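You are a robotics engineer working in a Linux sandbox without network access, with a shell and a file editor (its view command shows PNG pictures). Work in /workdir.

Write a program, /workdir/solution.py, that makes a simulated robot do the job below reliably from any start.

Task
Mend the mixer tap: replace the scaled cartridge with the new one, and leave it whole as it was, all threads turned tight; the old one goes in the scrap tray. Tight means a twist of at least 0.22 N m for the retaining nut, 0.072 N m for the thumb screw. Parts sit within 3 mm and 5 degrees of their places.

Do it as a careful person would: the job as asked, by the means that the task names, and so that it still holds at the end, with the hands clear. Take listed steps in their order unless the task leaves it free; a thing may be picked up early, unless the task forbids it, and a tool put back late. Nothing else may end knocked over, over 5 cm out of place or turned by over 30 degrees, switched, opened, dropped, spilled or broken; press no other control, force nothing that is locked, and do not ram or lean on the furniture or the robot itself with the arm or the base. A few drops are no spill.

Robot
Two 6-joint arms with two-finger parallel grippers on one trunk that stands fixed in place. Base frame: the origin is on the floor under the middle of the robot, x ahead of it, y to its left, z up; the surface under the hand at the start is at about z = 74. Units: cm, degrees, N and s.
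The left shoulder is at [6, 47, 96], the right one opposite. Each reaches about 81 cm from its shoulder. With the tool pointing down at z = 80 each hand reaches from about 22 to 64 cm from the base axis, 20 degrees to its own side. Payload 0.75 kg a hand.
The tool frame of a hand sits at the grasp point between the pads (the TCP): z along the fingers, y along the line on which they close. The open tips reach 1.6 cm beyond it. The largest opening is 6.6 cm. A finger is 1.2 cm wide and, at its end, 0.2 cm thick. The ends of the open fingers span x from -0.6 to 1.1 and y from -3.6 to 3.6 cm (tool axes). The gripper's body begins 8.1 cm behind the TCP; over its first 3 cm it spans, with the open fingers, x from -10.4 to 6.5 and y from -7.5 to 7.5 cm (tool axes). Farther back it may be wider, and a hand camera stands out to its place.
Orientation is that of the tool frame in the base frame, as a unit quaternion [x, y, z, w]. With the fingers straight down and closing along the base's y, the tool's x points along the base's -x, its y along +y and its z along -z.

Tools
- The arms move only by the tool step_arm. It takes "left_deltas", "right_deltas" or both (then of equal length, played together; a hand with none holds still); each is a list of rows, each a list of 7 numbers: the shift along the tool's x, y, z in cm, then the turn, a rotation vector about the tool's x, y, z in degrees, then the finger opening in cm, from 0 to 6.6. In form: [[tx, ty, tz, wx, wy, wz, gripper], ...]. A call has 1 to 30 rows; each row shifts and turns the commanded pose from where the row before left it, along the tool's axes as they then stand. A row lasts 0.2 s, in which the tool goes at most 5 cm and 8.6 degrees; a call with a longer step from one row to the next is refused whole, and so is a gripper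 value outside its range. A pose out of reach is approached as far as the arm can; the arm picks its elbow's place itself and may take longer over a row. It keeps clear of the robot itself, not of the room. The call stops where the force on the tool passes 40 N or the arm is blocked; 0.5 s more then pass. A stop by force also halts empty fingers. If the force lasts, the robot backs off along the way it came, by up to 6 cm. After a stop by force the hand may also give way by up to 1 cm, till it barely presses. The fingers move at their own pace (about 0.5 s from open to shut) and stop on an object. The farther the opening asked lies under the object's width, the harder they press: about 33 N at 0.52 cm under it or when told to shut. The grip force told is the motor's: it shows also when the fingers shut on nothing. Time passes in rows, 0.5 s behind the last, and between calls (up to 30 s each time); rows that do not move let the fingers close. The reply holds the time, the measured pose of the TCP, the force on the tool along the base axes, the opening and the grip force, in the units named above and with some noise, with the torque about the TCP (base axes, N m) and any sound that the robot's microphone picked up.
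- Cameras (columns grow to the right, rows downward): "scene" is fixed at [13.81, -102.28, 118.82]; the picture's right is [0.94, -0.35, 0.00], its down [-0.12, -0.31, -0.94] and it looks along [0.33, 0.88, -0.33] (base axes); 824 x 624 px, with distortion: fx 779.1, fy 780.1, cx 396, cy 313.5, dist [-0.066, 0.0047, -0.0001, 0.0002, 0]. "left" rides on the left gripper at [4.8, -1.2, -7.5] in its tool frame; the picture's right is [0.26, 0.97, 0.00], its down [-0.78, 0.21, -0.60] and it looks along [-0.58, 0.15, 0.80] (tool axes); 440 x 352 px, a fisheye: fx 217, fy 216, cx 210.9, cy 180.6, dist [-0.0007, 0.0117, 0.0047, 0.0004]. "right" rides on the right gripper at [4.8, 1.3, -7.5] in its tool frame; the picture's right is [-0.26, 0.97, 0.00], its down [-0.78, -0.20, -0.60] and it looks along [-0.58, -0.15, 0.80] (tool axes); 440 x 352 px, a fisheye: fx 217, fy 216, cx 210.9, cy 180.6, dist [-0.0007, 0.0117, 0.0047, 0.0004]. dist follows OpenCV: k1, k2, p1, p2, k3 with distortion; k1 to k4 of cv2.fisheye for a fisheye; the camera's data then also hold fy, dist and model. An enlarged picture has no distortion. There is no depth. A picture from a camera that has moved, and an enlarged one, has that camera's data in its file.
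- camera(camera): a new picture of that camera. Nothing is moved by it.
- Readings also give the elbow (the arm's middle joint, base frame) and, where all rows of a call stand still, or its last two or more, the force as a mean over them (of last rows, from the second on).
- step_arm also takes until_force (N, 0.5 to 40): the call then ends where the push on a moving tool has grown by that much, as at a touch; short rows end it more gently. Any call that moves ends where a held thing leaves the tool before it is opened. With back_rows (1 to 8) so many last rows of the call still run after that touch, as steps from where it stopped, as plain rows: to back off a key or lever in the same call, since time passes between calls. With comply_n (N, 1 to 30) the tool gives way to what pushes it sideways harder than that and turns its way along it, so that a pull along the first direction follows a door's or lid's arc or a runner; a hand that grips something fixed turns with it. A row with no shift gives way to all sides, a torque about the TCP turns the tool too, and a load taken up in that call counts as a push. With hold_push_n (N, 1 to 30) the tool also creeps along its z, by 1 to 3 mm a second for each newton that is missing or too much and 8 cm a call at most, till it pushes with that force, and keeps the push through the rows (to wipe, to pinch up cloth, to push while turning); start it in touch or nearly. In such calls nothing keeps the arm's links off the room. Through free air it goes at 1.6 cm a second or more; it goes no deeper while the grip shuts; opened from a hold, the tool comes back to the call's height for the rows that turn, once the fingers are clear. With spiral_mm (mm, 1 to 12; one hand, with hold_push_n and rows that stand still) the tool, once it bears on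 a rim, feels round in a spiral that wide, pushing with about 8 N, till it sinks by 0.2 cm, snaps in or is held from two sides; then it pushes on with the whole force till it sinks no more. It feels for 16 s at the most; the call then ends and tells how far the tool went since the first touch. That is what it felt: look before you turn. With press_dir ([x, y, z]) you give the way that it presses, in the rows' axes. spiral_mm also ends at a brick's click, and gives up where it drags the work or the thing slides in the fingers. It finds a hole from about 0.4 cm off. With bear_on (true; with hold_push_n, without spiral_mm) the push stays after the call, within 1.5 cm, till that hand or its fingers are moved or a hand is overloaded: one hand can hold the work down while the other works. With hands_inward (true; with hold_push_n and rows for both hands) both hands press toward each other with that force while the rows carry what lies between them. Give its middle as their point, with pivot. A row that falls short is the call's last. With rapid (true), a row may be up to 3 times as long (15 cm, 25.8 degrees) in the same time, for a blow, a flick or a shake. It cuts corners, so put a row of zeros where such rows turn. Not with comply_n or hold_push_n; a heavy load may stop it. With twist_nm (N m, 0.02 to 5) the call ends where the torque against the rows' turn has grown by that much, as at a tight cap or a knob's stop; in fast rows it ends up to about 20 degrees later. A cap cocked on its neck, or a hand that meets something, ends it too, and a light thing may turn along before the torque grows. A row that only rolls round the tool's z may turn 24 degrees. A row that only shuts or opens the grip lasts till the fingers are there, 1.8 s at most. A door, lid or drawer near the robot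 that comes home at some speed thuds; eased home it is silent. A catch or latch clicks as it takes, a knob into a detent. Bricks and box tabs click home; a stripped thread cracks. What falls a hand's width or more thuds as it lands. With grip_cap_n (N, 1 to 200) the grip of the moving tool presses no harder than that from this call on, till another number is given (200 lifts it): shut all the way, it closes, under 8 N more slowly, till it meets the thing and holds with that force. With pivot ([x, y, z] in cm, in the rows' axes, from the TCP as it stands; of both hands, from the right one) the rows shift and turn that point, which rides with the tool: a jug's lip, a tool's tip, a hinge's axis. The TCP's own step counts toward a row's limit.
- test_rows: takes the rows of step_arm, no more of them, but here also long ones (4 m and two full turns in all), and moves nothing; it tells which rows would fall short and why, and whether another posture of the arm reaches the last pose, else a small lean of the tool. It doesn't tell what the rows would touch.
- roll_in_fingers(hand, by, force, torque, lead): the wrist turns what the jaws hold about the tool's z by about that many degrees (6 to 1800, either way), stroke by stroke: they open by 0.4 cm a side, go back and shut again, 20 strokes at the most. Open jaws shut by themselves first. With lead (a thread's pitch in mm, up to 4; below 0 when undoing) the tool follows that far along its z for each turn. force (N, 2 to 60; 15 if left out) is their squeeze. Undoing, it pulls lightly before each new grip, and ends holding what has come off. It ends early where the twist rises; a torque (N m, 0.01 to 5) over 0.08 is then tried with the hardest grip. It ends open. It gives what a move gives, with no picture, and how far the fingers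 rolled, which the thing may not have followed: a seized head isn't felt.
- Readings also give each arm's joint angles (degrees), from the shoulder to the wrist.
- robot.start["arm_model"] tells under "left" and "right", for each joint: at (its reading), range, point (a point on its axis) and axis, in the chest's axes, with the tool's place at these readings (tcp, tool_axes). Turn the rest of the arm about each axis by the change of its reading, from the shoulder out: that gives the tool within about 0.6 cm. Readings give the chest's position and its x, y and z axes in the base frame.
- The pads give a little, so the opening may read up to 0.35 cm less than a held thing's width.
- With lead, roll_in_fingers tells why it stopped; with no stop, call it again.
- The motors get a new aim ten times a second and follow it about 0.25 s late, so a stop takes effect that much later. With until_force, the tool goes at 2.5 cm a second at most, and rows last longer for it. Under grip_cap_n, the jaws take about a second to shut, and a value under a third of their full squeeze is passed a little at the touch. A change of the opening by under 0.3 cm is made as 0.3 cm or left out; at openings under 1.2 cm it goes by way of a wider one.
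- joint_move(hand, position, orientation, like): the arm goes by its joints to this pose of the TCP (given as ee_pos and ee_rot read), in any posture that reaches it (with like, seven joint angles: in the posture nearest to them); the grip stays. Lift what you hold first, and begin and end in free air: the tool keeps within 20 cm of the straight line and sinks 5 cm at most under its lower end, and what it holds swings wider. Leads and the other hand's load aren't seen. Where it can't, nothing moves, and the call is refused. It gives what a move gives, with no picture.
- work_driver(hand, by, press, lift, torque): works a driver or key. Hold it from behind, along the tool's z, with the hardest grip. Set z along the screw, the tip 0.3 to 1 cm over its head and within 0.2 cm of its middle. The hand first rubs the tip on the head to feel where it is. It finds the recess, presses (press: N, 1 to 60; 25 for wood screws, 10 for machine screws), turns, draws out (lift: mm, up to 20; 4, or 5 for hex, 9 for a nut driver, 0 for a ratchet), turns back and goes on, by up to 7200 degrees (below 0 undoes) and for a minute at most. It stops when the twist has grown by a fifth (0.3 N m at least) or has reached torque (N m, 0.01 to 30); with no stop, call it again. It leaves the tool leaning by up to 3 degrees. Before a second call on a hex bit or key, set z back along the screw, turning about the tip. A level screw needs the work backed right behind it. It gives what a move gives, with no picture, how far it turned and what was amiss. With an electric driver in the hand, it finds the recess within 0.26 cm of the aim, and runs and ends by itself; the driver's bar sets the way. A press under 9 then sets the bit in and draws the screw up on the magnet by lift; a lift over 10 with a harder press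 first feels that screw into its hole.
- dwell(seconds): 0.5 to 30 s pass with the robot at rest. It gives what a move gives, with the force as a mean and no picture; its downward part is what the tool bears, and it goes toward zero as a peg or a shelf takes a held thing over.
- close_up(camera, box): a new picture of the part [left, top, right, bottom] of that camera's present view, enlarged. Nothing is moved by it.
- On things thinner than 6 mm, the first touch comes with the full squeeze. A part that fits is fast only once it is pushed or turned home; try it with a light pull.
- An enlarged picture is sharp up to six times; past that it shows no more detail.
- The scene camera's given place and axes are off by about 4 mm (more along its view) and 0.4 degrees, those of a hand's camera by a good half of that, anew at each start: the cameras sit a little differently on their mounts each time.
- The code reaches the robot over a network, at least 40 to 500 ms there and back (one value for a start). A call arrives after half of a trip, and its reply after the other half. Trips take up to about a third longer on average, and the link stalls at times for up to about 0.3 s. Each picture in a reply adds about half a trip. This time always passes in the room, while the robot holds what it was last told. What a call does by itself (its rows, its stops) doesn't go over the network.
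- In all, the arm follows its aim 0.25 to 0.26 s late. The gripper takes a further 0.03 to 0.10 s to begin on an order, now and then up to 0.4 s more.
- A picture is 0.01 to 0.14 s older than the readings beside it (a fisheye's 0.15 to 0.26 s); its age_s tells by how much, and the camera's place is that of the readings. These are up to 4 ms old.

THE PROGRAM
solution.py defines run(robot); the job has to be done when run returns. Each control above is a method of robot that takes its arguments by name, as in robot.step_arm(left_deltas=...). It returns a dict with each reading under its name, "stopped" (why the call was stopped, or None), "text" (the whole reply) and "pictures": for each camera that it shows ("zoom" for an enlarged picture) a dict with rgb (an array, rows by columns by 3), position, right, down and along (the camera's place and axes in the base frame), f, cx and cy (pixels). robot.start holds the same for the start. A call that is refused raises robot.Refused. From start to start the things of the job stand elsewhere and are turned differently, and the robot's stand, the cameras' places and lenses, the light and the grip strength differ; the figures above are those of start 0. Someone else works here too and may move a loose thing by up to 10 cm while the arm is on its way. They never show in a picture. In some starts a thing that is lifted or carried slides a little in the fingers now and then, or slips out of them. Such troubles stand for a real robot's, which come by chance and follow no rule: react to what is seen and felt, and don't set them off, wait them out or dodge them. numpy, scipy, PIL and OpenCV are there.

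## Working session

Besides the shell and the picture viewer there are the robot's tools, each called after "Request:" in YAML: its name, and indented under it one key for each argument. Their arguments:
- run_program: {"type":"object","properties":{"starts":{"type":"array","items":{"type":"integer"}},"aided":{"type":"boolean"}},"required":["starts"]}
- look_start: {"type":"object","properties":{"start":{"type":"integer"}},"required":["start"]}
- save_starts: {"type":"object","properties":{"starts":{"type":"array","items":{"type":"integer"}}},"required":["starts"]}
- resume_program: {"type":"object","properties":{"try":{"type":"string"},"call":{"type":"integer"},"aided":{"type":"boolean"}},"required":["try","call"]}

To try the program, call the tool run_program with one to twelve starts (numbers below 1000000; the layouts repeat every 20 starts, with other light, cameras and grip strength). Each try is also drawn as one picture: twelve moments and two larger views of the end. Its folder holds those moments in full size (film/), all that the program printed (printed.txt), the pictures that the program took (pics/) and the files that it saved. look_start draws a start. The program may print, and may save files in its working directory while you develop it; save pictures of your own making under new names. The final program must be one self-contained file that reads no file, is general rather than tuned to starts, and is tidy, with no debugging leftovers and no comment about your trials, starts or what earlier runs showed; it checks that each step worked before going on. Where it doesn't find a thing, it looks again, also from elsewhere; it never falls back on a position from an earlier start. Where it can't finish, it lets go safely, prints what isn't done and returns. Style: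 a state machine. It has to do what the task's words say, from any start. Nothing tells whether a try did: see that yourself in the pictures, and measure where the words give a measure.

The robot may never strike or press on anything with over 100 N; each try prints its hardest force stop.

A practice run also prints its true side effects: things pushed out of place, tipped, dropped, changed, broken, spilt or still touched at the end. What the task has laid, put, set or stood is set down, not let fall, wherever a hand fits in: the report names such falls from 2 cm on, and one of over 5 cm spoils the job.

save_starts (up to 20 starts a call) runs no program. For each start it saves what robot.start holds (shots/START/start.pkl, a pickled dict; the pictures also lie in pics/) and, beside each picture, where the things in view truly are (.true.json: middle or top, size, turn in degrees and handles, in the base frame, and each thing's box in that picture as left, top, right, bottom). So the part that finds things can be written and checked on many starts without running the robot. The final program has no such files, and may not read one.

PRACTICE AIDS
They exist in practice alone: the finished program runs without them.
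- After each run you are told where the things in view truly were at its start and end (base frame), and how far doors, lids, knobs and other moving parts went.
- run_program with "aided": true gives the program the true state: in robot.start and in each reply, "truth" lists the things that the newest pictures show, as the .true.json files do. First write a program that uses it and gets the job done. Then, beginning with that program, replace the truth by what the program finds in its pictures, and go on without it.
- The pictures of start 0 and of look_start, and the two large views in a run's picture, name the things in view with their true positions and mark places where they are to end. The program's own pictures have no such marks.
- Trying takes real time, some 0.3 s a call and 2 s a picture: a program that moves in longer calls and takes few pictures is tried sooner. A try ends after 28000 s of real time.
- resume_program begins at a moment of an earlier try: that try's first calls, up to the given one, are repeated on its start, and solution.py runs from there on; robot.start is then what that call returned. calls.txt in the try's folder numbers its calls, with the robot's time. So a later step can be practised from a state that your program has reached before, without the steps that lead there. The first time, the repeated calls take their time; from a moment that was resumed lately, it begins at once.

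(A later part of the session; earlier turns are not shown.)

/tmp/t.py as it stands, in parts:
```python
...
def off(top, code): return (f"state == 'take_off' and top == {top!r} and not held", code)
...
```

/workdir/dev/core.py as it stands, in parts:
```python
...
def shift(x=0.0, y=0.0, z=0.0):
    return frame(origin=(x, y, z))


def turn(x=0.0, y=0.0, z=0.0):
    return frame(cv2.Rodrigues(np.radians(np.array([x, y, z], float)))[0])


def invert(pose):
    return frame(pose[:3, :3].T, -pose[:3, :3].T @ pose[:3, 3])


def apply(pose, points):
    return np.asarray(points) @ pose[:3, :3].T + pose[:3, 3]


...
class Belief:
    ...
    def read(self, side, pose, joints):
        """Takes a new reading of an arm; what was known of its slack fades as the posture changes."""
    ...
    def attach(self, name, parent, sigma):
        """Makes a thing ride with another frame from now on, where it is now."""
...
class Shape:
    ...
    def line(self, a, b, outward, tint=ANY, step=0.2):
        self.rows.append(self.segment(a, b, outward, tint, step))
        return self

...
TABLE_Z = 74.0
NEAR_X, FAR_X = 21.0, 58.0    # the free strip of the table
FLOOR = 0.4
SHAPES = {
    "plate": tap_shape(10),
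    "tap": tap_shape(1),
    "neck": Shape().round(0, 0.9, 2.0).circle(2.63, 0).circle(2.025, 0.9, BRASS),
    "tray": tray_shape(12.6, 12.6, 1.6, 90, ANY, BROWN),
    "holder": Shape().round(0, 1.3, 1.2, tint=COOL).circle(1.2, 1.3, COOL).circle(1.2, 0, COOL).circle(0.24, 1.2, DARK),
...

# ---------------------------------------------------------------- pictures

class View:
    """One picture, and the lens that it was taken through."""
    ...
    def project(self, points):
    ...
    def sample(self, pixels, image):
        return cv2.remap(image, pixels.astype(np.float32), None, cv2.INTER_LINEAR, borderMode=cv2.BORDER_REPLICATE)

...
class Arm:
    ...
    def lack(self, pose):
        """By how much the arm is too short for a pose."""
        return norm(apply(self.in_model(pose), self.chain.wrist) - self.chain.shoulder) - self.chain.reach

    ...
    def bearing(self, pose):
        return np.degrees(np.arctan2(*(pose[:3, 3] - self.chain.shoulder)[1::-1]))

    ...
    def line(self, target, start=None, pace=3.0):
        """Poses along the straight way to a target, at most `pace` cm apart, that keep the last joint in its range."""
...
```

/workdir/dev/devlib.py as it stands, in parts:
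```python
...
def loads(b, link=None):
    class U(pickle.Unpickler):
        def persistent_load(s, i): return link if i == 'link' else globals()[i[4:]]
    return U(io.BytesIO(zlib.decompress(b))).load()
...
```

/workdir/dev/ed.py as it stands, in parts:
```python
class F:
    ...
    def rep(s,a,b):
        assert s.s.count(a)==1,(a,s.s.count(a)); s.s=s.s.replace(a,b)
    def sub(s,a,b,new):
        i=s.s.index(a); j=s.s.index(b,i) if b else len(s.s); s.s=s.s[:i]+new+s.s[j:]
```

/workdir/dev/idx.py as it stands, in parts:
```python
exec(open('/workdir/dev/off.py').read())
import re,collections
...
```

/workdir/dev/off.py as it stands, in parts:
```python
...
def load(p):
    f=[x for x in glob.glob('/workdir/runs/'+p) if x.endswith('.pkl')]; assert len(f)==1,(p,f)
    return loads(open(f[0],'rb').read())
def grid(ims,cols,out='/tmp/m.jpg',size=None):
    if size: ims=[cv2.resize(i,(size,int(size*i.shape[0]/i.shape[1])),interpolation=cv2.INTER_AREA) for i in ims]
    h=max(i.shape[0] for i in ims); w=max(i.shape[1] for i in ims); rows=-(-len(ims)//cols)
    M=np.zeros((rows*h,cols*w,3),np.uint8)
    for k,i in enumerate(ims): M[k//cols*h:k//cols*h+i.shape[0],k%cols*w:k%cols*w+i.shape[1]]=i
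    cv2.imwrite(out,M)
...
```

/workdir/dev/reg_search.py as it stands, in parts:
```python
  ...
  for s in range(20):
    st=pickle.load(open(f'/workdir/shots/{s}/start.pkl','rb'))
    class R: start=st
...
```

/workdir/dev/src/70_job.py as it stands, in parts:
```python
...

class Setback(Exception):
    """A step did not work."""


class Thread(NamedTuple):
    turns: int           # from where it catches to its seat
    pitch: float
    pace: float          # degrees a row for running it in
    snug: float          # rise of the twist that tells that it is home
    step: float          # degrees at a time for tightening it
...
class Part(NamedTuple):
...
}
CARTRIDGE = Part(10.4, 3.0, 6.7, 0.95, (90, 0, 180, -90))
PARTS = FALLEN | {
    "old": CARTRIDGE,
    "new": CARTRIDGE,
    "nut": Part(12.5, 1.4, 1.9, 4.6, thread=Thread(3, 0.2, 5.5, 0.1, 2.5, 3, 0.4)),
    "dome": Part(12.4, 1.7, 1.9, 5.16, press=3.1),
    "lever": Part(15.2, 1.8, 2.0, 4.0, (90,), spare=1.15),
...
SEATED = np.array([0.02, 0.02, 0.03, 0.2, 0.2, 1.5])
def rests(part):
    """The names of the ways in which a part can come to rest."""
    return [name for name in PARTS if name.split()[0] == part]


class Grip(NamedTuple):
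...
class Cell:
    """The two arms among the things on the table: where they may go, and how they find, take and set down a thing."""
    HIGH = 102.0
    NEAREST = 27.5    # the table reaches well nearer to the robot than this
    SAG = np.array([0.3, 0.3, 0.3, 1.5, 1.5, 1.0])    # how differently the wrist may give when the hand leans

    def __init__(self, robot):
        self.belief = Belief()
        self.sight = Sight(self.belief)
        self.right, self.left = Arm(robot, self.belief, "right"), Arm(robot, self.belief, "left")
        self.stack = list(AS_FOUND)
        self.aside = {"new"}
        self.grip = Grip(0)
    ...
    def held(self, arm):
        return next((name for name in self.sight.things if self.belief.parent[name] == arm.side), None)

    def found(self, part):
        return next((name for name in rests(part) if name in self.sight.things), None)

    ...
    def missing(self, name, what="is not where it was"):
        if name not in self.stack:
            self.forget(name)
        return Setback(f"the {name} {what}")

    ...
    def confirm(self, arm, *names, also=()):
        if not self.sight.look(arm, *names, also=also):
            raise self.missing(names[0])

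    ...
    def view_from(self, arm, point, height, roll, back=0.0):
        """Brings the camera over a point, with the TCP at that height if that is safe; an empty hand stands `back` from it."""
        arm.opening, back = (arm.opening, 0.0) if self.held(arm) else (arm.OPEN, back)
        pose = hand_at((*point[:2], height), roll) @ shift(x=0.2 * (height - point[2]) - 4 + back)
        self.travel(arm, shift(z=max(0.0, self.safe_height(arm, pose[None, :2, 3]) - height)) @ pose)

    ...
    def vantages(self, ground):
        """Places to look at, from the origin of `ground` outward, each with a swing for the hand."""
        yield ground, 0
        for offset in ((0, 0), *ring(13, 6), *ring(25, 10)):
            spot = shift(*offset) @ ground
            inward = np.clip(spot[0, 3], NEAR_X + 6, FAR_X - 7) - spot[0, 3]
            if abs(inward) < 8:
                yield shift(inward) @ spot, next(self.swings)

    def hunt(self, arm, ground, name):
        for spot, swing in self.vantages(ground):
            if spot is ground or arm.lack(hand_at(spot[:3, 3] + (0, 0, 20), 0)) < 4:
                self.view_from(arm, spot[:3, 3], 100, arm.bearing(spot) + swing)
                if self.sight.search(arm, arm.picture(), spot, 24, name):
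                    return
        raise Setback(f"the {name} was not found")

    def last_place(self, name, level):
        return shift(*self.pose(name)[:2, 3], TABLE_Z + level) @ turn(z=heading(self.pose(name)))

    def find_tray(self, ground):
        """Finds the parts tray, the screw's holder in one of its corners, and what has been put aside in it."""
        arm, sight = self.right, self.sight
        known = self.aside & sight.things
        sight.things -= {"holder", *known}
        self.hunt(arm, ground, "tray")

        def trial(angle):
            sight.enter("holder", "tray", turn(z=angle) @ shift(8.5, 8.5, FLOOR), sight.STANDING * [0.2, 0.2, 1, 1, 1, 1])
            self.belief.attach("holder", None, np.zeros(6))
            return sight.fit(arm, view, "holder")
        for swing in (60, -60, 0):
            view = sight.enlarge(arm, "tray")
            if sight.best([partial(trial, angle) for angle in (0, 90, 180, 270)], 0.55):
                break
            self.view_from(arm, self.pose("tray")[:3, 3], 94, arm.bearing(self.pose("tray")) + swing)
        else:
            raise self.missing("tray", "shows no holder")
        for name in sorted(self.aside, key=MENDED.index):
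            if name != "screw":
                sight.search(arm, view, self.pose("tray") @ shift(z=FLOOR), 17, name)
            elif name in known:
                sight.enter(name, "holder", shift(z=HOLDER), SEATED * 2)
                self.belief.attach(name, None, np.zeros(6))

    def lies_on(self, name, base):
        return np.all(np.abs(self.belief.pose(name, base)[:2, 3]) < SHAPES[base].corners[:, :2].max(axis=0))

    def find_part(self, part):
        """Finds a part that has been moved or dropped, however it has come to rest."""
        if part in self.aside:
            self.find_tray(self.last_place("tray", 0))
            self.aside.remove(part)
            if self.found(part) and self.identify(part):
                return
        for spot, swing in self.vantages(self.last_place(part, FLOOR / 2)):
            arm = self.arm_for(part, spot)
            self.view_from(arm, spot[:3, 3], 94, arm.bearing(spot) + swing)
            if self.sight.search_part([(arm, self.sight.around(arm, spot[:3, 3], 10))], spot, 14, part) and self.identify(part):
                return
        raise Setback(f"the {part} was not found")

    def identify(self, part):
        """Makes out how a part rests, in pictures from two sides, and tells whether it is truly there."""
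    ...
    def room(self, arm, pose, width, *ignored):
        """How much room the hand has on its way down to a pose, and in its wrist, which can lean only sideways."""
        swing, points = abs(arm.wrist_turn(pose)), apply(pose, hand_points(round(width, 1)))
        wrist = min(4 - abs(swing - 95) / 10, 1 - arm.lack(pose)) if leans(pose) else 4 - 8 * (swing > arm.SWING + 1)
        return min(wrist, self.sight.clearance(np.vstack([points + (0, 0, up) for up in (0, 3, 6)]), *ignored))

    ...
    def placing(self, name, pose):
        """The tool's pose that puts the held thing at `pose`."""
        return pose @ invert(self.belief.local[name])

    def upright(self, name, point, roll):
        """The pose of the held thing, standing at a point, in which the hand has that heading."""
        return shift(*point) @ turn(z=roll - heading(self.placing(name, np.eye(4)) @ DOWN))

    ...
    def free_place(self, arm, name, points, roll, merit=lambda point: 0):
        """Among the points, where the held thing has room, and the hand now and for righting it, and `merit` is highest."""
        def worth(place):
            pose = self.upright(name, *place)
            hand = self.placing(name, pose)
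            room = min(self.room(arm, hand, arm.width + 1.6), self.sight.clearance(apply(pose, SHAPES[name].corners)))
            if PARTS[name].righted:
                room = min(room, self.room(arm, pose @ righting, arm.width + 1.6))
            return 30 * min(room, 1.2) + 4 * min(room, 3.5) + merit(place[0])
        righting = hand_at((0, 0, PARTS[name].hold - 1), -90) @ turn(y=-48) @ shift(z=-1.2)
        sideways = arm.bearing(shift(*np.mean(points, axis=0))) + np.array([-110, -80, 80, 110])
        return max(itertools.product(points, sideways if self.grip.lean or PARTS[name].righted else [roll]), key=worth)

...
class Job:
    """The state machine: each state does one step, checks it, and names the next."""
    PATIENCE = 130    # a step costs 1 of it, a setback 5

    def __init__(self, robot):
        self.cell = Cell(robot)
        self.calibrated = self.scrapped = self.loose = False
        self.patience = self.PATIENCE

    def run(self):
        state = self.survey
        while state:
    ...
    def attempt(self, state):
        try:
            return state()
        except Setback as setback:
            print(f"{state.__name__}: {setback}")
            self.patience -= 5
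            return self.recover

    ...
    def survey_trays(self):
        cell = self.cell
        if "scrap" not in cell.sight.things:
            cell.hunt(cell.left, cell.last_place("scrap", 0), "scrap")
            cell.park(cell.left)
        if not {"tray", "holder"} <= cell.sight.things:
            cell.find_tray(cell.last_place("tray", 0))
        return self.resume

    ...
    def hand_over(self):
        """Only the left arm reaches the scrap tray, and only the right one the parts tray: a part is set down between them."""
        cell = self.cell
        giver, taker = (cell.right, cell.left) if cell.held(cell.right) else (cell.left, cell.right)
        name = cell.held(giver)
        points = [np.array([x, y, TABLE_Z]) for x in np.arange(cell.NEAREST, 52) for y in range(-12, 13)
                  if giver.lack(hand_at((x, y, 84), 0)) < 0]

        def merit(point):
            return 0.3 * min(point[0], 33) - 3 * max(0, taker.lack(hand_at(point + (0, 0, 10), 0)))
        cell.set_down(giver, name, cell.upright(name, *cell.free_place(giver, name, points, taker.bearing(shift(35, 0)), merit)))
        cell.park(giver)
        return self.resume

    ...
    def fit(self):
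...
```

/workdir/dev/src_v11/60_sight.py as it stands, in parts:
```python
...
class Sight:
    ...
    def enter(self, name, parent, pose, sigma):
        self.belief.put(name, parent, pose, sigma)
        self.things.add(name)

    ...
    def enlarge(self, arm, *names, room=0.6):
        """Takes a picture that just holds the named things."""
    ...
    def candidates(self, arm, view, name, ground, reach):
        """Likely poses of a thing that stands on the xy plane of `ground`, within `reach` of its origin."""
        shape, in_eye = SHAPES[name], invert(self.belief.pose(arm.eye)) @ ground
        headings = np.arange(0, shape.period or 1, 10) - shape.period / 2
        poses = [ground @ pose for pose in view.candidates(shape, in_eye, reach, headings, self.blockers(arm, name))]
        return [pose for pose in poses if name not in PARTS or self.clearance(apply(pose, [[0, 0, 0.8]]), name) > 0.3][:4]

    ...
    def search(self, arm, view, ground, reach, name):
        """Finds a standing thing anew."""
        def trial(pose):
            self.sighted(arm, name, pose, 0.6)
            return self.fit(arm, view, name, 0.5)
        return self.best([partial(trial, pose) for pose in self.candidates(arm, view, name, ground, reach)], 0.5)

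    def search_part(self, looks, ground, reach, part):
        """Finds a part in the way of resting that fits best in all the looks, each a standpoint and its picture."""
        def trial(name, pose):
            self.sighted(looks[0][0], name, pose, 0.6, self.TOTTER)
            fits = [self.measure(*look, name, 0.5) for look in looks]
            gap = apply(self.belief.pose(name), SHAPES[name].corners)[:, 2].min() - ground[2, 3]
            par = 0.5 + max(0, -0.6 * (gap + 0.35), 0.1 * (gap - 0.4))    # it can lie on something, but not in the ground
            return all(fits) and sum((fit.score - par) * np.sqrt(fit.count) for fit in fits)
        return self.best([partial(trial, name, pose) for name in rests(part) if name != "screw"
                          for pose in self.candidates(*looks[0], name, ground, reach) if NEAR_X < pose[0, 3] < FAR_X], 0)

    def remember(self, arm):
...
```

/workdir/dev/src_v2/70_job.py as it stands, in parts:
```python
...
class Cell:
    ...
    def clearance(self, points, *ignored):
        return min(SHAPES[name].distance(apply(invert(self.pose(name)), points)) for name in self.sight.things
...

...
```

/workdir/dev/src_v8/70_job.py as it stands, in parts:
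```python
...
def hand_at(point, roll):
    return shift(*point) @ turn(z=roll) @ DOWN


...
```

View /tmp/m.jpg

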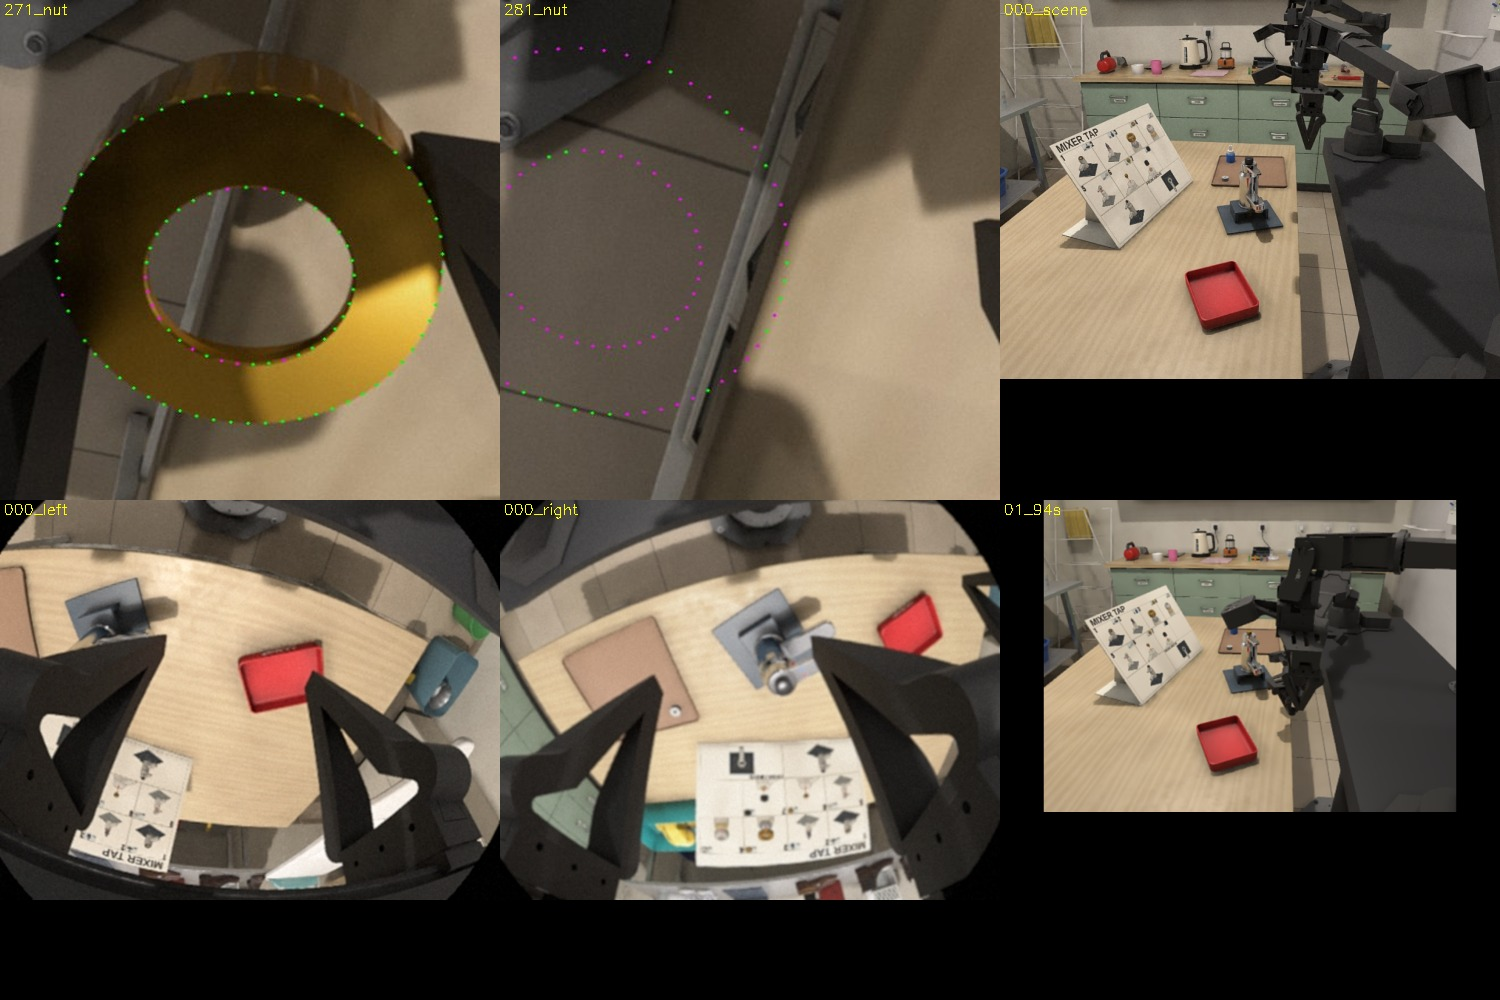

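```bash
cd /workdir/dev; cat > /tmp/r4.py <<'E'
exec(open('/workdir/dev/off.py').read())
ims=[]
for s in range(20):
    st=pickle.load(open(f'/workdir/shots/{s}/start.pkl','rb'))
    xs=np.arange(10,62,.25); ys=np.arange(-45,45,.25)
    X,Y=np.meshgrid(xs,ys,indexing='ij'); P=np.stack([X,Y,X*0+74],-1); out=[]
    for side in ('right','left'):
        v=View(st['pictures'][side]); out.append(v.sample(v.project(apply(invert(v.pose),P)),v.rgb))
    im=np.where((Y<-6)[...,None],out[0],out[1])[:,:,::-1].copy()
    for x in (20,27.5,33): cv2.line(im,(0,int((x-10)*4)),(360,int((x-10)*4)),(0,255,0) if x==27.5 else (255,0,255),1)
    cv2.putText(im,str(s),(5,200),0,.7,(0,255,255),2); ims.append(im)
grid(ims,4)
E
python3 /tmp/r4.py; grep -h "free_place right old" ../runs/02[5-7]_start*/log.txt ../runs/033*/log.txt | sed 's/.*-> //' | sort | tr '\n' ' ' | sed 's/np.float64([-0-9.]*)//g; s/array//g'
```

```text
(([30.5,  3. , 74. ]), ) (([33.5,  4. , 74. ]), ) (([33.5,  5. , 74. ]), ) 
```

View /tmp/m.jpg

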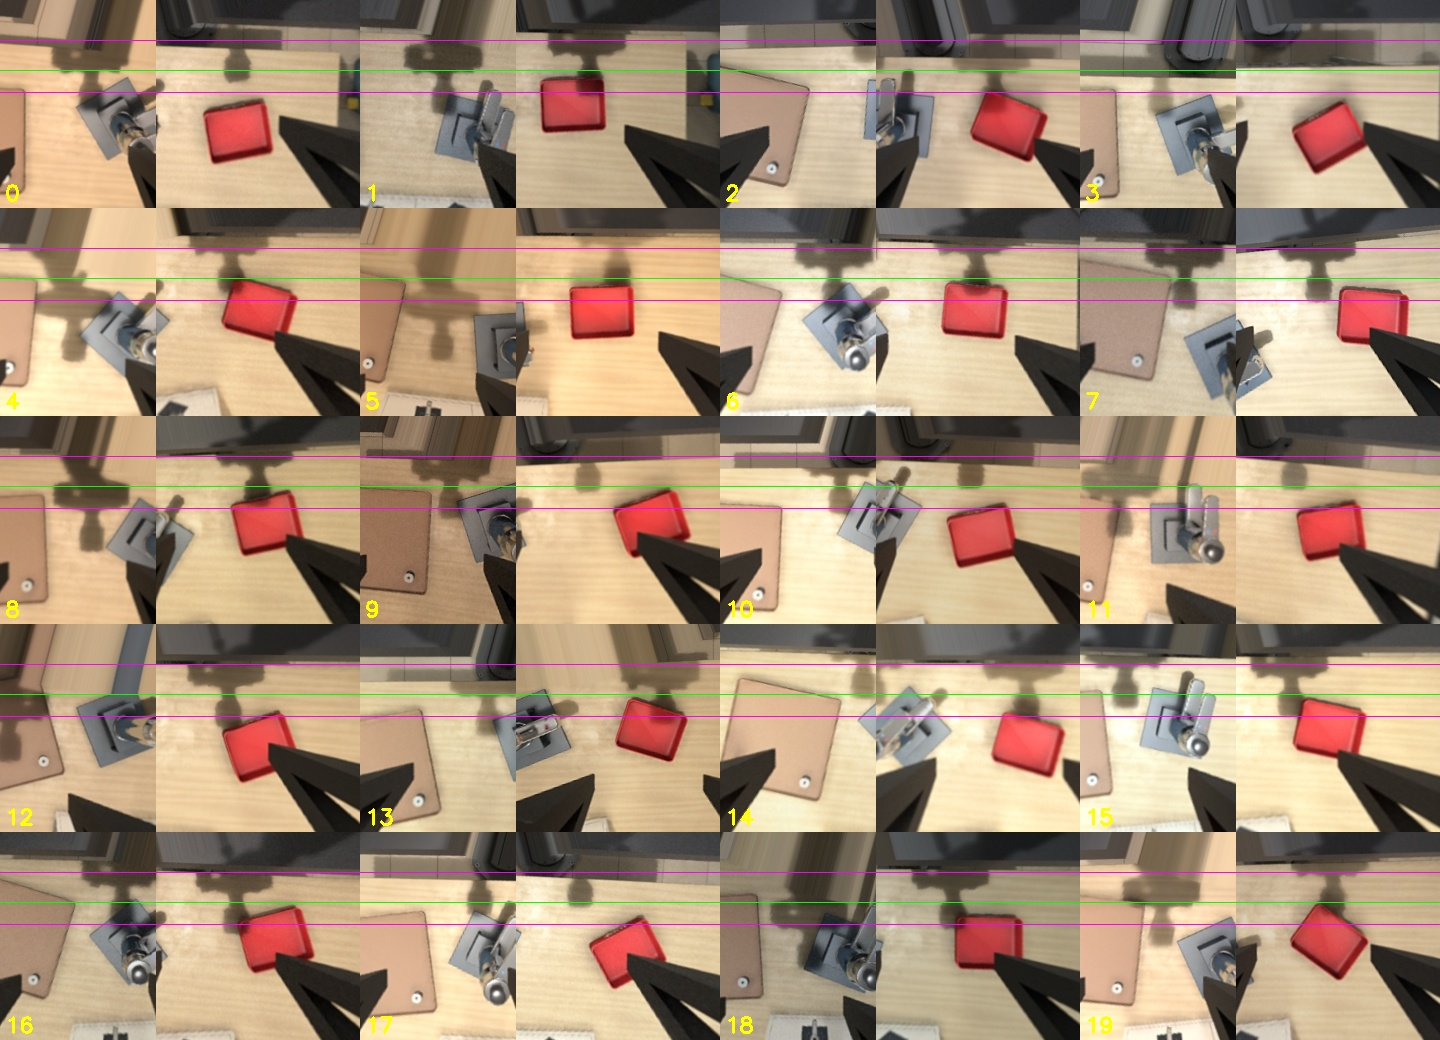

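```bash
cd /workdir/dev; ls ../runs/*/state_*_hand_over.bin | awk -F/ '{split($3,a,"start"); print a[2]%20, $3, $4}' | sort -n | awk '{l[$1]=$0} END{for(k in l) print l[k]}' | sort -n; python3 - <<'E'
from ed import F
with F('src/70_job.py') as f:
    f.rep('''    NEAREST = 27.5    # the table reaches well nearer to the robot than this
''','')
    f.rep('''    def last_place(self, name, level):''','''    def outlying(self, point):
        """How far a point lies outside the ground between the tap and the trays, which is sure to be table."""
        feet = [apply(self.pose(name), SHAPES[name].corners)[:, :2] for name in ("tray", "scrap")]
        sides = ConvexHull(np.vstack([*feet, apply(self.pose("tap"), SHAPES["plate"].corners)[:, :2]])).equations
        return max(sides @ (*point[:2], 1))

    def last_place(self, name, level):''')
E
cat > /tmp/r5.py <<'E'
exec(open('/workdir/dev/off.py').read())
best={}
for f in sorted(glob.glob('/workdir/runs/*/state_*_hand_over.bin')): best[int(f.split('start')[1].split('/')[0])%20]=f
for k,f in sorted(best.items()):
    n,truth,J,_=loads(open(f,'rb').read()); cell=J.cell; cell.grip=Grip(0); giver,taker=cell.right,cell.left; name=cell.held(giver)
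    if name!='old': print(k,name); continue
    out=[]
    allp=[np.array([x, y, TABLE_Z]) for x in np.arange(22, 52) for y in range(-14, 15) if giver.lack(hand_at((x, y, 84), 0)) < 0]
    for lim in (None,0,1.5):
        pts=[p for p in allp if (p[0]>=27.5 if lim is None else cell.outlying(p)<lim)]
        def merit(point): return 0.3 * min(point[0], 33) - 3 * max(0, taker.lack(hand_at(point + (0, 0, 10), 0)))
        p,roll=cell.free_place(giver,name,pts,taker.bearing(shift(35,0)),merit)
        pose=cell.upright(name,p,roll); room=min(cell.room(giver,cell.placing(name,pose),giver.width+1.6),cell.sight.clearance(apply(pose,SHAPES[name].corners)))
        out.append(f"{p[:2]} out {cell.outlying(p):5.1f} room {room:4.1f} lack {taker.lack(hand_at(p+(0,0,10),0)):5.1f}")
    print(k,*out,sep=' | ',flush=True)
E
cd /workdir; python3 dev/build.py; python3 /tmp/r5.py
```

```text
0 026_start0 state_255_hand_over.bin
1 031_start61 state_536_hand_over.bin
2 031_start62 state_686_hand_over.bin
3 031_start63 state_530_hand_over.bin
4 033_start84 state_242_hand_over.bin
5 033_start85 state_266_hand_over.bin
6 031_start66 state_465_hand_over.bin
7 033_start87 state_269_hand_over.bin
8 019_start8 state_243_hand_over.bin
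9 031_start69 state_336_hand_over.bin
10 026_start10 state_275_hand_over.bin
11 031_start71 state_752_hand_over.bin
12 031_start72 state_519_hand_over.bin
13 031_start73 state_542_hand_over.bin
14 031_start74 state_597_hand_over.bin
15 031_start75 state_350_hand_over.bin
16 031_start76 state_570_hand_over.bin
17 031_start77 state_366_hand_over.bin
18 026_start18 state_258_hand_over.bin
19 026_start19 state_248_hand_over.bin
0 | [32.  3.] out   0.1 room  3.5 lack  -7.5 | [33.  3.] out  -0.9 room  2.8 lack  -7.0 | [32.  3.] out   0.1 room  3.5 lack  -7.5
1 | [30. -3.] out  -1.5 room  2.6 lack  -3.2 | [30. -3.] out  -1.5 room  2.6 lack  -3.2 | [27. -4.] out   1.4 room  3.3 lack  -3.5
2 | [28. -7.] out   2.1 room  2.2 lack  -0.4 | [ 30. -14.] out  -0.3 room  1.6 lack   6.8 | [29. -6.] out   1.2 room  1.6 lack  -0.9
3 | [33.  3.] out   0.1 room  4.0 lack  -7.0 | [34.  3.] out  -0.9 room  3.5 lack  -6.4 | [33.  3.] out   0.1 room  4.0 lack  -7.0
4 | [31.  5.] out  -3.9 room  3.8 lack  -9.7 | [31.  5.] out  -3.9 room  3.8 lack  -9.7 | [31.  5.] out  -3.9 room  3.8 lack  -9.7
5 | [30.  3.] out  -2.0 room  3.5 lack  -8.4 | [30.  3.] out  -2.0 room  3.5 lack  -8.4 | [30.  3.] out  -2.0 room  3.5 lack  -8.4
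6 | [29.  7.] out  -1.7 room  3.5 lack -12.4 | [29.  7.] out  -1.7 room  3.5 lack -12.4 | [29.  7.] out  -1.7 room  3.5 lack -12.4
7 | [33.  5.] out  -4.6 room  3.9 lack  -8.6 | [33.  5.] out  -4.6 room  3.9 lack  -8.6 | [33.  5.] out  -4.6 room  3.9 lack  -8.6
8 | [28.  7.] out   0.1 room  3.2 lack -14.0 | [30.  7.] out  -1.9 room  2.8 lack -13.0 | [27.  7.] out   1.1 room  3.6 lack -14.4
9 | [33.  4.] out  -4.3 room  4.0 lack  -7.8 | [33.  4.] out  -4.3 room  4.0 lack  -7.8 | [33.  4.] out  -4.3 room  4.0 lack  -7.8
10 | [28.  7.] out   1.6 room  2.0 lack -12.8 | [ 29. -14.] out  -0.8 room  2.3 lack   6.5 | [29.  7.] out   0.6 room  1.9 lack -12.3
11 old on its side
12 | [33.  3.] out  -5.7 room  4.0 lack  -6.9 | [33.  3.] out  -5.7 room  4.0 lack  -6.9 | [33.  3.] out  -5.7 room  4.0 lack  -6.9
13 | [28. -7.] out   1.1 room  1.9 lack  -0.3 | [ 30. -11.] out  -0.7 room  1.3 lack   4.1 | [28. -7.] out   1.1 room  1.9 lack  -0.3
14 | [28. -8.] out  -4.0 room  1.4 lack   0.2 | [25. -9.] out  -0.9 room  3.4 lack   0.1 | [24. -9.] out   0.1 room  4.0 lack  -0.2
15 old on its side
16 | [33.  4.] out  -7.7 room  3.5 lack  -7.8 | [33.  4.] out  -7.7 room  3.5 lack  -7.8 | [33.  4.] out  -7.7 room  3.5 lack  -7.8
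17 | [33.  1.] out  -2.3 room  3.7 lack  -5.3 | [33.  1.] out  -2.3 room  3.7 lack  -5.3 | [33.  1.] out  -2.3 room  3.7 lack  -5.3
18 | [33. -1.] out  -4.2 room  3.6 lack  -3.5 | [33. -1.] out  -4.2 room  3.6 lack  -3.5 | [33. -1.] out  -4.2 room  3.6 lack  -3.5
19 | [31.  4.] out  -4.4 room  3.9 lack  -8.8 | [31.  4.] out  -4.4 room  3.9 lack  -8.8 | [31.  4.] out  -4.4 room  3.9 lack  -8.8<string>:34: DeprecationWarning: Pickle, copy, and deepcopy support will be removed from itertools in Python 3.14.
```

```bash
cd /workdir/dev; grep -E "true: [0-3]\.|true: -" /tmp/ev_id.txt | grep -v screw | cut -c1-120; echo; grep -v screw /tmp/ev_hunt.txt | cut -c1-130 | awk '{print}' | grep -E "true: [0-2]\.|other: [1-9]" | head -70; tail -1 /tmp/ev_hunt.txt
```

```text
63/264 ident lever t0  near  true: 0.00  d1.3 t0 | other: 0.44 on its back d0.8 t166 | 10 14s
66/405 ident nut t180  near  true: - | other: 8.54 on its head d2.3 t179 | 12 20s
66/407 ident nut t180  near  true: - | other: 9.91 on its head d2.3 t180 | 11 17s
66/485 ident old t90  OK    true: 3.16 on its side d1.1 t91 | other: 0.00 on its side d3.0 t90 | 6 10s
69/47 ident new t90  OK    true: 3.71 on its side d0.8 t87 | other: 0.60 on its side d3.9 t93 | 8 12s
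71/524 ident dome t180  OK    true: 2.90 on its head d0.2 t178 | other: 0.00 on edge d0.3 t90 | 9 23s
71/527 ident dome t180  OK    true: 1.65 on its head d0.1 t179 | other: 0.00 on edge d0.7 t90 | 6 19s
72/415 ident lever t16  none  true: 0.00  d1.5 t0 | other: 0.00 on its back d8.0 t177 | 12 14s
72/502 ident nut t17  none  true: - | other: 0.00 on its head d1.8 t180 | 1 2s
72/504 ident nut t17  none  true: - | other: 0.00  d2.5 t0 | 1 2s
73/569 ident old t0  OK    true: 3.59  d1.6 t2 | other: 0.00 on its side d3.9 t90 | 8 8s
74/64 ident cover t0  OK    true: 3.68  d0.1 t7 | other: 0.00 on its head d0.5 t180 | 7 7s
74/416 ident lever t0  none  true: - | other: - | 0 1s
74/577 ident old t0  OK    true: 3.85  d1.1 t1 | other: 0.00 on its side d1.9 t90 | 8 10s
75/208 ident dome t27  OK    true: 2.62  d0.8 t25 | other: 0.00 on its head d0.5 t180 | 7 9s
75/335 ident old t90  none  true: 0.00 on its side d2.1 t90 | other: 0.00 on its side d4.2 t90 | 8 10s
77/352 ident nut t167  OK    true: 3.69 on its head d0.6 t170 | other: 0.56  d0.6 t14 | 12 12s

61/153 hunt lever t90  FALSE true: -0.29 on end d1.1 t83 | other: 1.40 on end d3.9 t91 | 12 10s
61/548 hunt old t90  OK    true: 0.64 on its side d0.9 t89 | other: 0.00 on its side d3.2 t90 | 8 6s
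61/550 hunt old t90  OK    true: 1.88 on its side d0.9 t93 | other: 0.97 on its side d3.0 t87 | 8 9s
62/439 hunt lever t0  OK    true: 2.41  d0.8 t3 | other: 1.34 on end d10.0 t101 | 12 10s
62/669 hunt nut t180  OK    true: 2.10 on its head d0.7 t177 | other: 0.69  d0.7 t9 | 12 11s
63/241 hunt lever t0  OK    true: 3.31  d0.8 t6 | other: 1.69 on end d15.9 t75 | 9 8s
63/547 hunt old t90  OK    true: 3.39 on its side d0.9 t90 | other: 1.24 on its side d2.9 t90 | 7 6s
63/549 hunt old t90  OK    true: 2.15 on its side d0.6 t90 | other: 0.00 on its side d12.5 t90 | 4 4s
66/143 hunt lever t0  OK    true: 2.17  d1.6 t6 | other: 0.72 on end d3.3 t90 | 12 9s
66/401 hunt nut t180  near  true: - | other: 3.16 on its head d2.3 t178 | 12 8s
66/414 hunt nut t180  OK    true: 1.96 on its head d2.1 t176 | other: 0.95  d1.8 t6 | 12 9s
69/133 hunt cover t180  near  true: 1.36 on its head d1.2 t165 | other: 2.31  d1.2 t15 | 7 6s
69/238 hunt lever t0  OK    true: 1.67  d1.1 t7 | other: 0.00 on its back d1.5 t177 | 12 9s
69/319 hunt nut t180  near  true: 1.12 on its head d1.1 t177 | other: 2.80  d1.1 t8 | 10 7s
71/47 hunt cover t0  OK    true: 3.93  d0.4 t8 | other: 1.96 on its head d0.4 t171 | 9 6s
71/486 hunt lever t23  OK    true: 2.49  d0.3 t15 | other: 0.75 on end d2.6 t90 | 12 9s
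71/520 hunt dome t180  near  true: 0.94 on its head d0.4 t169 | other: 1.14  d0.3 t6 | 7 7s
71/542 hunt dome t180  OK    true: 1.01 on its head d0.5 t162 | other: 0.00 on edge d0.5 t90 | 6 6s
71/729 hunt old t90  OK    true: 2.90 on its side d0.4 t92 | other: 0.00 on its side d4.1 t90 | 8 6s
72/45 hunt cover t90  OK    true: 2.66 on edge d0.3 t92 | other: -2.58  d0.1 t9 | 7 5s
72/47 hunt cover t90  OK    true: 1.81 on edge d0.3 t91 | other: 0.00  d0.6 t11 | 12 9s
72/411 hunt lever t16  OK    true: 2.36  d0.4 t10 | other: 0.64 on end d4.4 t97 | 12 11s
72/534 hunt old t90  none  true: 0.00 on its side d2.2 t90 | other: 0.00 on its side d9.6 t90 | 5 5s
72/540 hunt old t90  OK    true: 2.37 on its side d0.4 t87 | other: 0.00 on its side d2.4 t90 | 8 6s
73/265 hunt lever t0  near  true: 3.06  d0.2 t4 | other: 3.65 on its back d0.3 t171 | 12 9s
74/60 hunt cover t0  OK    true: 2.69  d0.0 t7 | other: 0.00 on its head d0.7 t180 | 8 5s
74/265 hunt lever t0  OK    true: 3.15  d0.2 t9 | other: 1.63 on end d25.0 t83 | 12 8s
74/541 hunt nut t0  OK    true: 2.60  d0.3 t1 | other: 0.48 on edge d2.6 t94 | 9 10s
74/573 hunt old t0  OK    true: 1.20  d0.2 t2 | other: 0.00 on its side d1.1 t90 | 8 10s
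75/204 hunt dome t27  OK    true: 2.07  d0.7 t25 | other: 1.39 on edge d7.1 t89 | 5 7s
75/255 hunt nut t14  OK    true: 4.20  d0.6 t11 | other: 1.27 on its head d0.6 t169 | 12 13s
75/286 hunt old t90  none  true: 0.00 on its side d1.1 t90 | other: 0.00  d2.2 t0 | 8 9s
75/292 hunt old t90  OK    true: 1.51 on its side d0.7 t83 | other: 0.00 on its side d2.9 t90 | 8 9s
76/185 hunt lever t0  OK    true: 3.44  d0.8 t9 | other: 1.99 on its back d1.0 t172 | 12 14s
77/48 hunt new t90  OK    true: 2.38 on its side d1.0 t90 | other: 0.00 on its side d2.8 t90 | 8 10s
77/384 hunt old t90  OK    true: 1.07 on its side d0.1 t92 | other: 0.55 on its side d3.2 t90 | 8 7s
Counter({'OK': 50, 'none': 13, 'near': 7, 'FALSE': 2})
```

```bash
cd /workdir/dev; python3 - <<'E'
from ed import F
with F('src/70_job.py') as f:
    f.rep('''class Setback(Exception):
    """A step did not work."""
''','''class Setback(Exception):
    """A step did not work."""
    cost = 5


class NotFound(Setback):
    """A thing was looked for everywhere, in vain."""
    cost = 30
''')
    f.rep('''raise Setback(f"the {name} was not found")''','''raise NotFound(f"the {name} was not found")''')
    f.rep('''raise Setback(f"the {part} was not found")''','''raise NotFound(f"the {part} was not found")''')
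    f.rep('''    PATIENCE = 130    # a step costs 1 of it, a setback 5
''','''    PATIENCE = 140    # a step costs 1 of it, a setback more
''')
    f.rep("self.patience -= 5\n","self.patience -= setback.cost\n")
    f.rep('''            if abs(inward) < 8:
''','''            if abs(inward) < 8 and self.outlying(spot[:3, 3]) < 14:
''')
    f.sub('''    def find_tray(self, ground):''','''    def lies_on(self, name, base):''','''    def find_tray(self):
        """Finds the parts tray, the screw's holder in one of its corners, and the parts that have been put aside in it."""
        arm, sight = self.right, self.sight
        places = {name: self.belief.pose(name, "holder") for name in self.aside & sight.things}
        sight.things -= {"holder", *places}
        self.hunt(arm, self.last_place("tray", 0), "tray")

        def trial(angle):
            sight.enter("holder", "tray", turn(z=angle) @ shift(8.5, 8.5, FLOOR), sight.STANDING * [0.2, 0.2, 1, 1, 1, 1])
            for name, place in places.items():
                sight.enter(name, "holder", place, SEATED * 2 if name == "screw" else sight.STANDING * [0.5, 0.5, 1, 1, 1, 2])
            return sight.fit(arm, view, "holder")
        for swing in (60, -60, 140, 0):
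            view = sight.enlarge(arm, "tray")
            if sight.best([partial(trial, angle) for angle in (0, 90, 180, 270)], 0.55):
                break
            self.view_from(arm, self.pose("tray")[:3, 3], 94, arm.bearing(self.pose("tray")) + swing)
        else:
            raise self.missing("tray", "shows no holder")
        for name in ("holder", *places):
            self.belief.attach(name, None, np.zeros(6))
        if "new" in self.aside - sight.things:
            sight.search(arm, view, self.pose("tray") @ shift(z=FLOOR), 17, "new")

''')
    f.rep('''            self.find_tray(self.last_place("tray", 0))
            self.aside.remove(part)
            if self.found(part) and self.identify(part):
                return
''','''            self.aside.remove(part)
            self.view_from(self.right, self.pose("tray")[:3, 3], 98, self.right.bearing(self.pose("tray")))
            self.confirm(self.right, "tray")
''')
    f.rep('''cell.find_tray(cell.last_place("tray", 0))''','''cell.find_tray()''')
    f.rep('''            room = min(self.room(arm, hand, arm.width + 1.6), self.sight.clearance(apply(pose, SHAPES[name].corners)))
''','''            room = min(self.room(arm, hand, arm.width + 1.6), self.sight.clearance(apply(pose, body)))
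''')
    f.rep('''        righting = hand_at((0, 0, PARTS[name].hold - 1), -90)''','''        body = np.vstack([SHAPES[name].corners, SHAPES[name].corners * (0.4, 0.4, 1)])
        righting = hand_at((0, 0, PARTS[name].hold - 1), -90)''')
    f.rep('''        points = [np.array([x, y, TABLE_Z]) for x in np.arange(cell.NEAREST, 52) for y in range(-12, 13)
                  if giver.lack(hand_at((x, y, 84), 0)) < 0]

        def merit(point):
            return 0.3 * min(point[0], 33) - 3 * max(0, taker.lack(hand_at(point + (0, 0, 10), 0)))
''','''        points = [np.array([x, y, TABLE_Z]) for x in np.arange(NEAR_X + 3, FAR_X - 6) for y in range(-12, 13)
                  if giver.lack(hand_at((x, y, 84), 0)) < 0 and cell.outlying((x, y)) < 1.5]

        def merit(point):
            return -0.5 * max(-2, cell.outlying(point)) - 3 * max(0, taker.lack(hand_at(point + (0, 0, 10), 0)))
''')
with F('src/60_sight.py') as f:
    f.rep('''        return self.best([partial(trial, name, pose) for name in rests(part) if name != "screw"
                          for pose in self.candidates(*looks[0], name, ground, reach) if NEAR_X < pose[0, 3] < FAR_X], 0)
''','''        trials = [partial(trial, name, pose) for name in rests(part) if name not in UNSTEADY
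                  for pose in self.candidates(*looks[0], name, ground, reach) if NEAR_X < pose[0, 3] < FAR_X]
        return self.best(trials, 0.75 * len(looks) * (part != "screw"))
''')
with F('src/70_job.py') as f:
    f.rep('''CARTRIDGE = Part(10.4''','''UNSTEADY = ("screw", "lever on end")    # no part comes to rest like that by itself
CARTRIDGE = Part(10.4''')
E
python3 chk.py; cat ed.py; grep -n "def outlying" -A6 src/70_job.py; cd ..; python3 dev/build.py; sed -i 's/for lim in (None,0,1.5)/for lim in (1.5,)/; s/return 0.3 \* min(point\[0\], 33)/return -0.5*max(-2,cell.outlying(point))/; s/np.arange(22, 52) for y in range(-14, 15)/np.arange(24, 52) for y in range(-12, 13)/' /tmp/r5.py; time python3 /tmp/r5.py
```

```text
unused outlying
attr? NEAREST 1850
long lines []
class F:
    def __init__(s,p): s.p='/workdir/dev/'+p; s.s=open(s.p).read()
    def __enter__(s): return s
    def __exit__(s,t,*a):
        if t is None: open(s.p,'w').write(s.s)
    def rep(s,a,b):
        assert s.s.count(a)==1,(a,s.s.count(a)); s.s=s.s.replace(a,b)
    def sub(s,a,b,new):
        i=s.s.index(a); j=s.s.index(b,i) if b else len(s.s); s.s=s.s[:i]+new+s.s[j:]
203:    def outlying(self, point):
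204-        """How far a point lies outside the ground between the tap and the trays, which is sure to be table."""
205-        feet = [apply(self.pose(name), SHAPES[name].corners)[:, :2] for name in ("tray", "scrap")]
206-        sides = ConvexHull(np.vstack([*feet, apply(self.pose("tap"), SHAPES["plate"].corners)[:, :2]])).equations
207-        return max(sides @ (*point[:2], 1))
208-
209-    def last_place(self, name, level):
0 | [32.  3.] out   0.1 room  3.5 lack  -7.5
1 | [27. -4.] out   1.4 room  3.3 lack  -3.5
2 | [29. -6.] out   1.2 room  1.6 lack  -0.9
3 | [34.  3.] out  -0.9 room  3.5 lack  -6.4
4 | [30.  4.] out  -3.0 room  3.8 lack  -9.3
5 | [30.  3.] out  -2.0 room  3.5 lack  -8.4
6 | [29.  7.] out  -1.7 room  3.5 lack -12.4
7 | [31.  4.] out  -2.8 room  4.0 lack  -8.8
8 | [27.  7.] out   1.1 room  3.6 lack -14.4
9 | [31.  3.] out  -2.4 room  3.9 lack  -8.0
10 | [29.  7.] out   0.6 room  1.9 lack -12.3
11 old on its side
12 | [30.  2.] out  -2.8 room  4.0 lack  -7.6
13 | [28. -7.] out   1.1 room  1.9 lack  -0.3
14 | [24. -8.] out   0.0 room  3.9 lack  -1.2
15 old on its side
16 | [28.  1.] out  -2.9 room  3.5 lack  -7.6
17 | [33.  1.] out  -2.3 room  3.7 lack  -5.3
18 | [31. -1.] out  -2.2 room  3.7 lack  -4.5
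19 | [29.  3.] out  -2.4 room  3.8 lack  -8.9<string>:34: DeprecationWarning: Pickle, copy, and deepcopy support will be removed from itertools in Python 3.14.

real	1m13.764s
user	1m13.168s
sys	0m0.346s
```

```bash
cd /workdir/dev; grep -n "NotFound\|UNSTEADY\|NEAREST\|outlying\|PATIENCE\|patience" src/*.py; wc -l src/*.py; cat ed.py; python3 chk.py
```

```text
src/40_vision.py:104:        return cv2.resize(mask.astype(np.uint8), tuple(self.size), interpolation=cv2.INTER_NEAREST) > 0
src/60_sight.py:138:        trials = [partial(trial, name, pose) for name in rests(part) if name not in UNSTEADY
src/70_job.py:10:class NotFound(Setback):
src/70_job.py:62:UNSTEADY = ("screw", "lever on end")    # no part comes to rest like that by itself
src/70_job.py:192:            if abs(inward) < 8 and self.outlying(spot[:3, 3]) < 14:
src/70_job.py:201:        raise NotFound(f"the {name} was not found")
src/70_job.py:203:    def outlying(self, point):
src/70_job.py:250:        raise NotFound(f"the {part} was not found")
src/70_job.py:655:    PATIENCE = 140    # a step costs 1 of it, a setback more
src/70_job.py:660:        self.patience = self.PATIENCE
src/70_job.py:672:            self.patience -= setback.cost
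src/70_job.py:684:        self.patience -= 1
src/70_job.py:685:        if self.patience < 0:
src/70_job.py:815:                  if giver.lack(hand_at((x, y, 84), 0)) < 0 and cell.outlying((x, y)) < 1.5]
src/70_job.py:818:            return -0.5 * max(-2, cell.outlying(point)) - 3 * max(0, taker.lack(hand_at(point + (0, 0, 10), 0)))
   15 src/00_head.py
  105 src/10_geometry.py
  110 src/20_belief.py
  264 src/30_shapes.py
  210 src/40_vision.py
  192 src/50_arm.py
  147 src/60_sight.py
  906 src/70_job.py
 1949 total
class F:
    def __init__(s,p): s.p='/workdir/dev/'+p; s.s=open(s.p).read()
    def __enter__(s): return s
    def __exit__(s,t,*a):
        if t is None: open(s.p,'w').write(s.s)
    def rep(s,a,b):
        assert s.s.count(a)==1,(a,s.s.count(a)); s.s=s.s.replace(a,b)
    def sub(s,a,b,new):
        i=s.s.index(a); j=s.s.index(b,i) if b else len(s.s); s.s=s.s[:i]+new+s.s[j:]
long lines []
```

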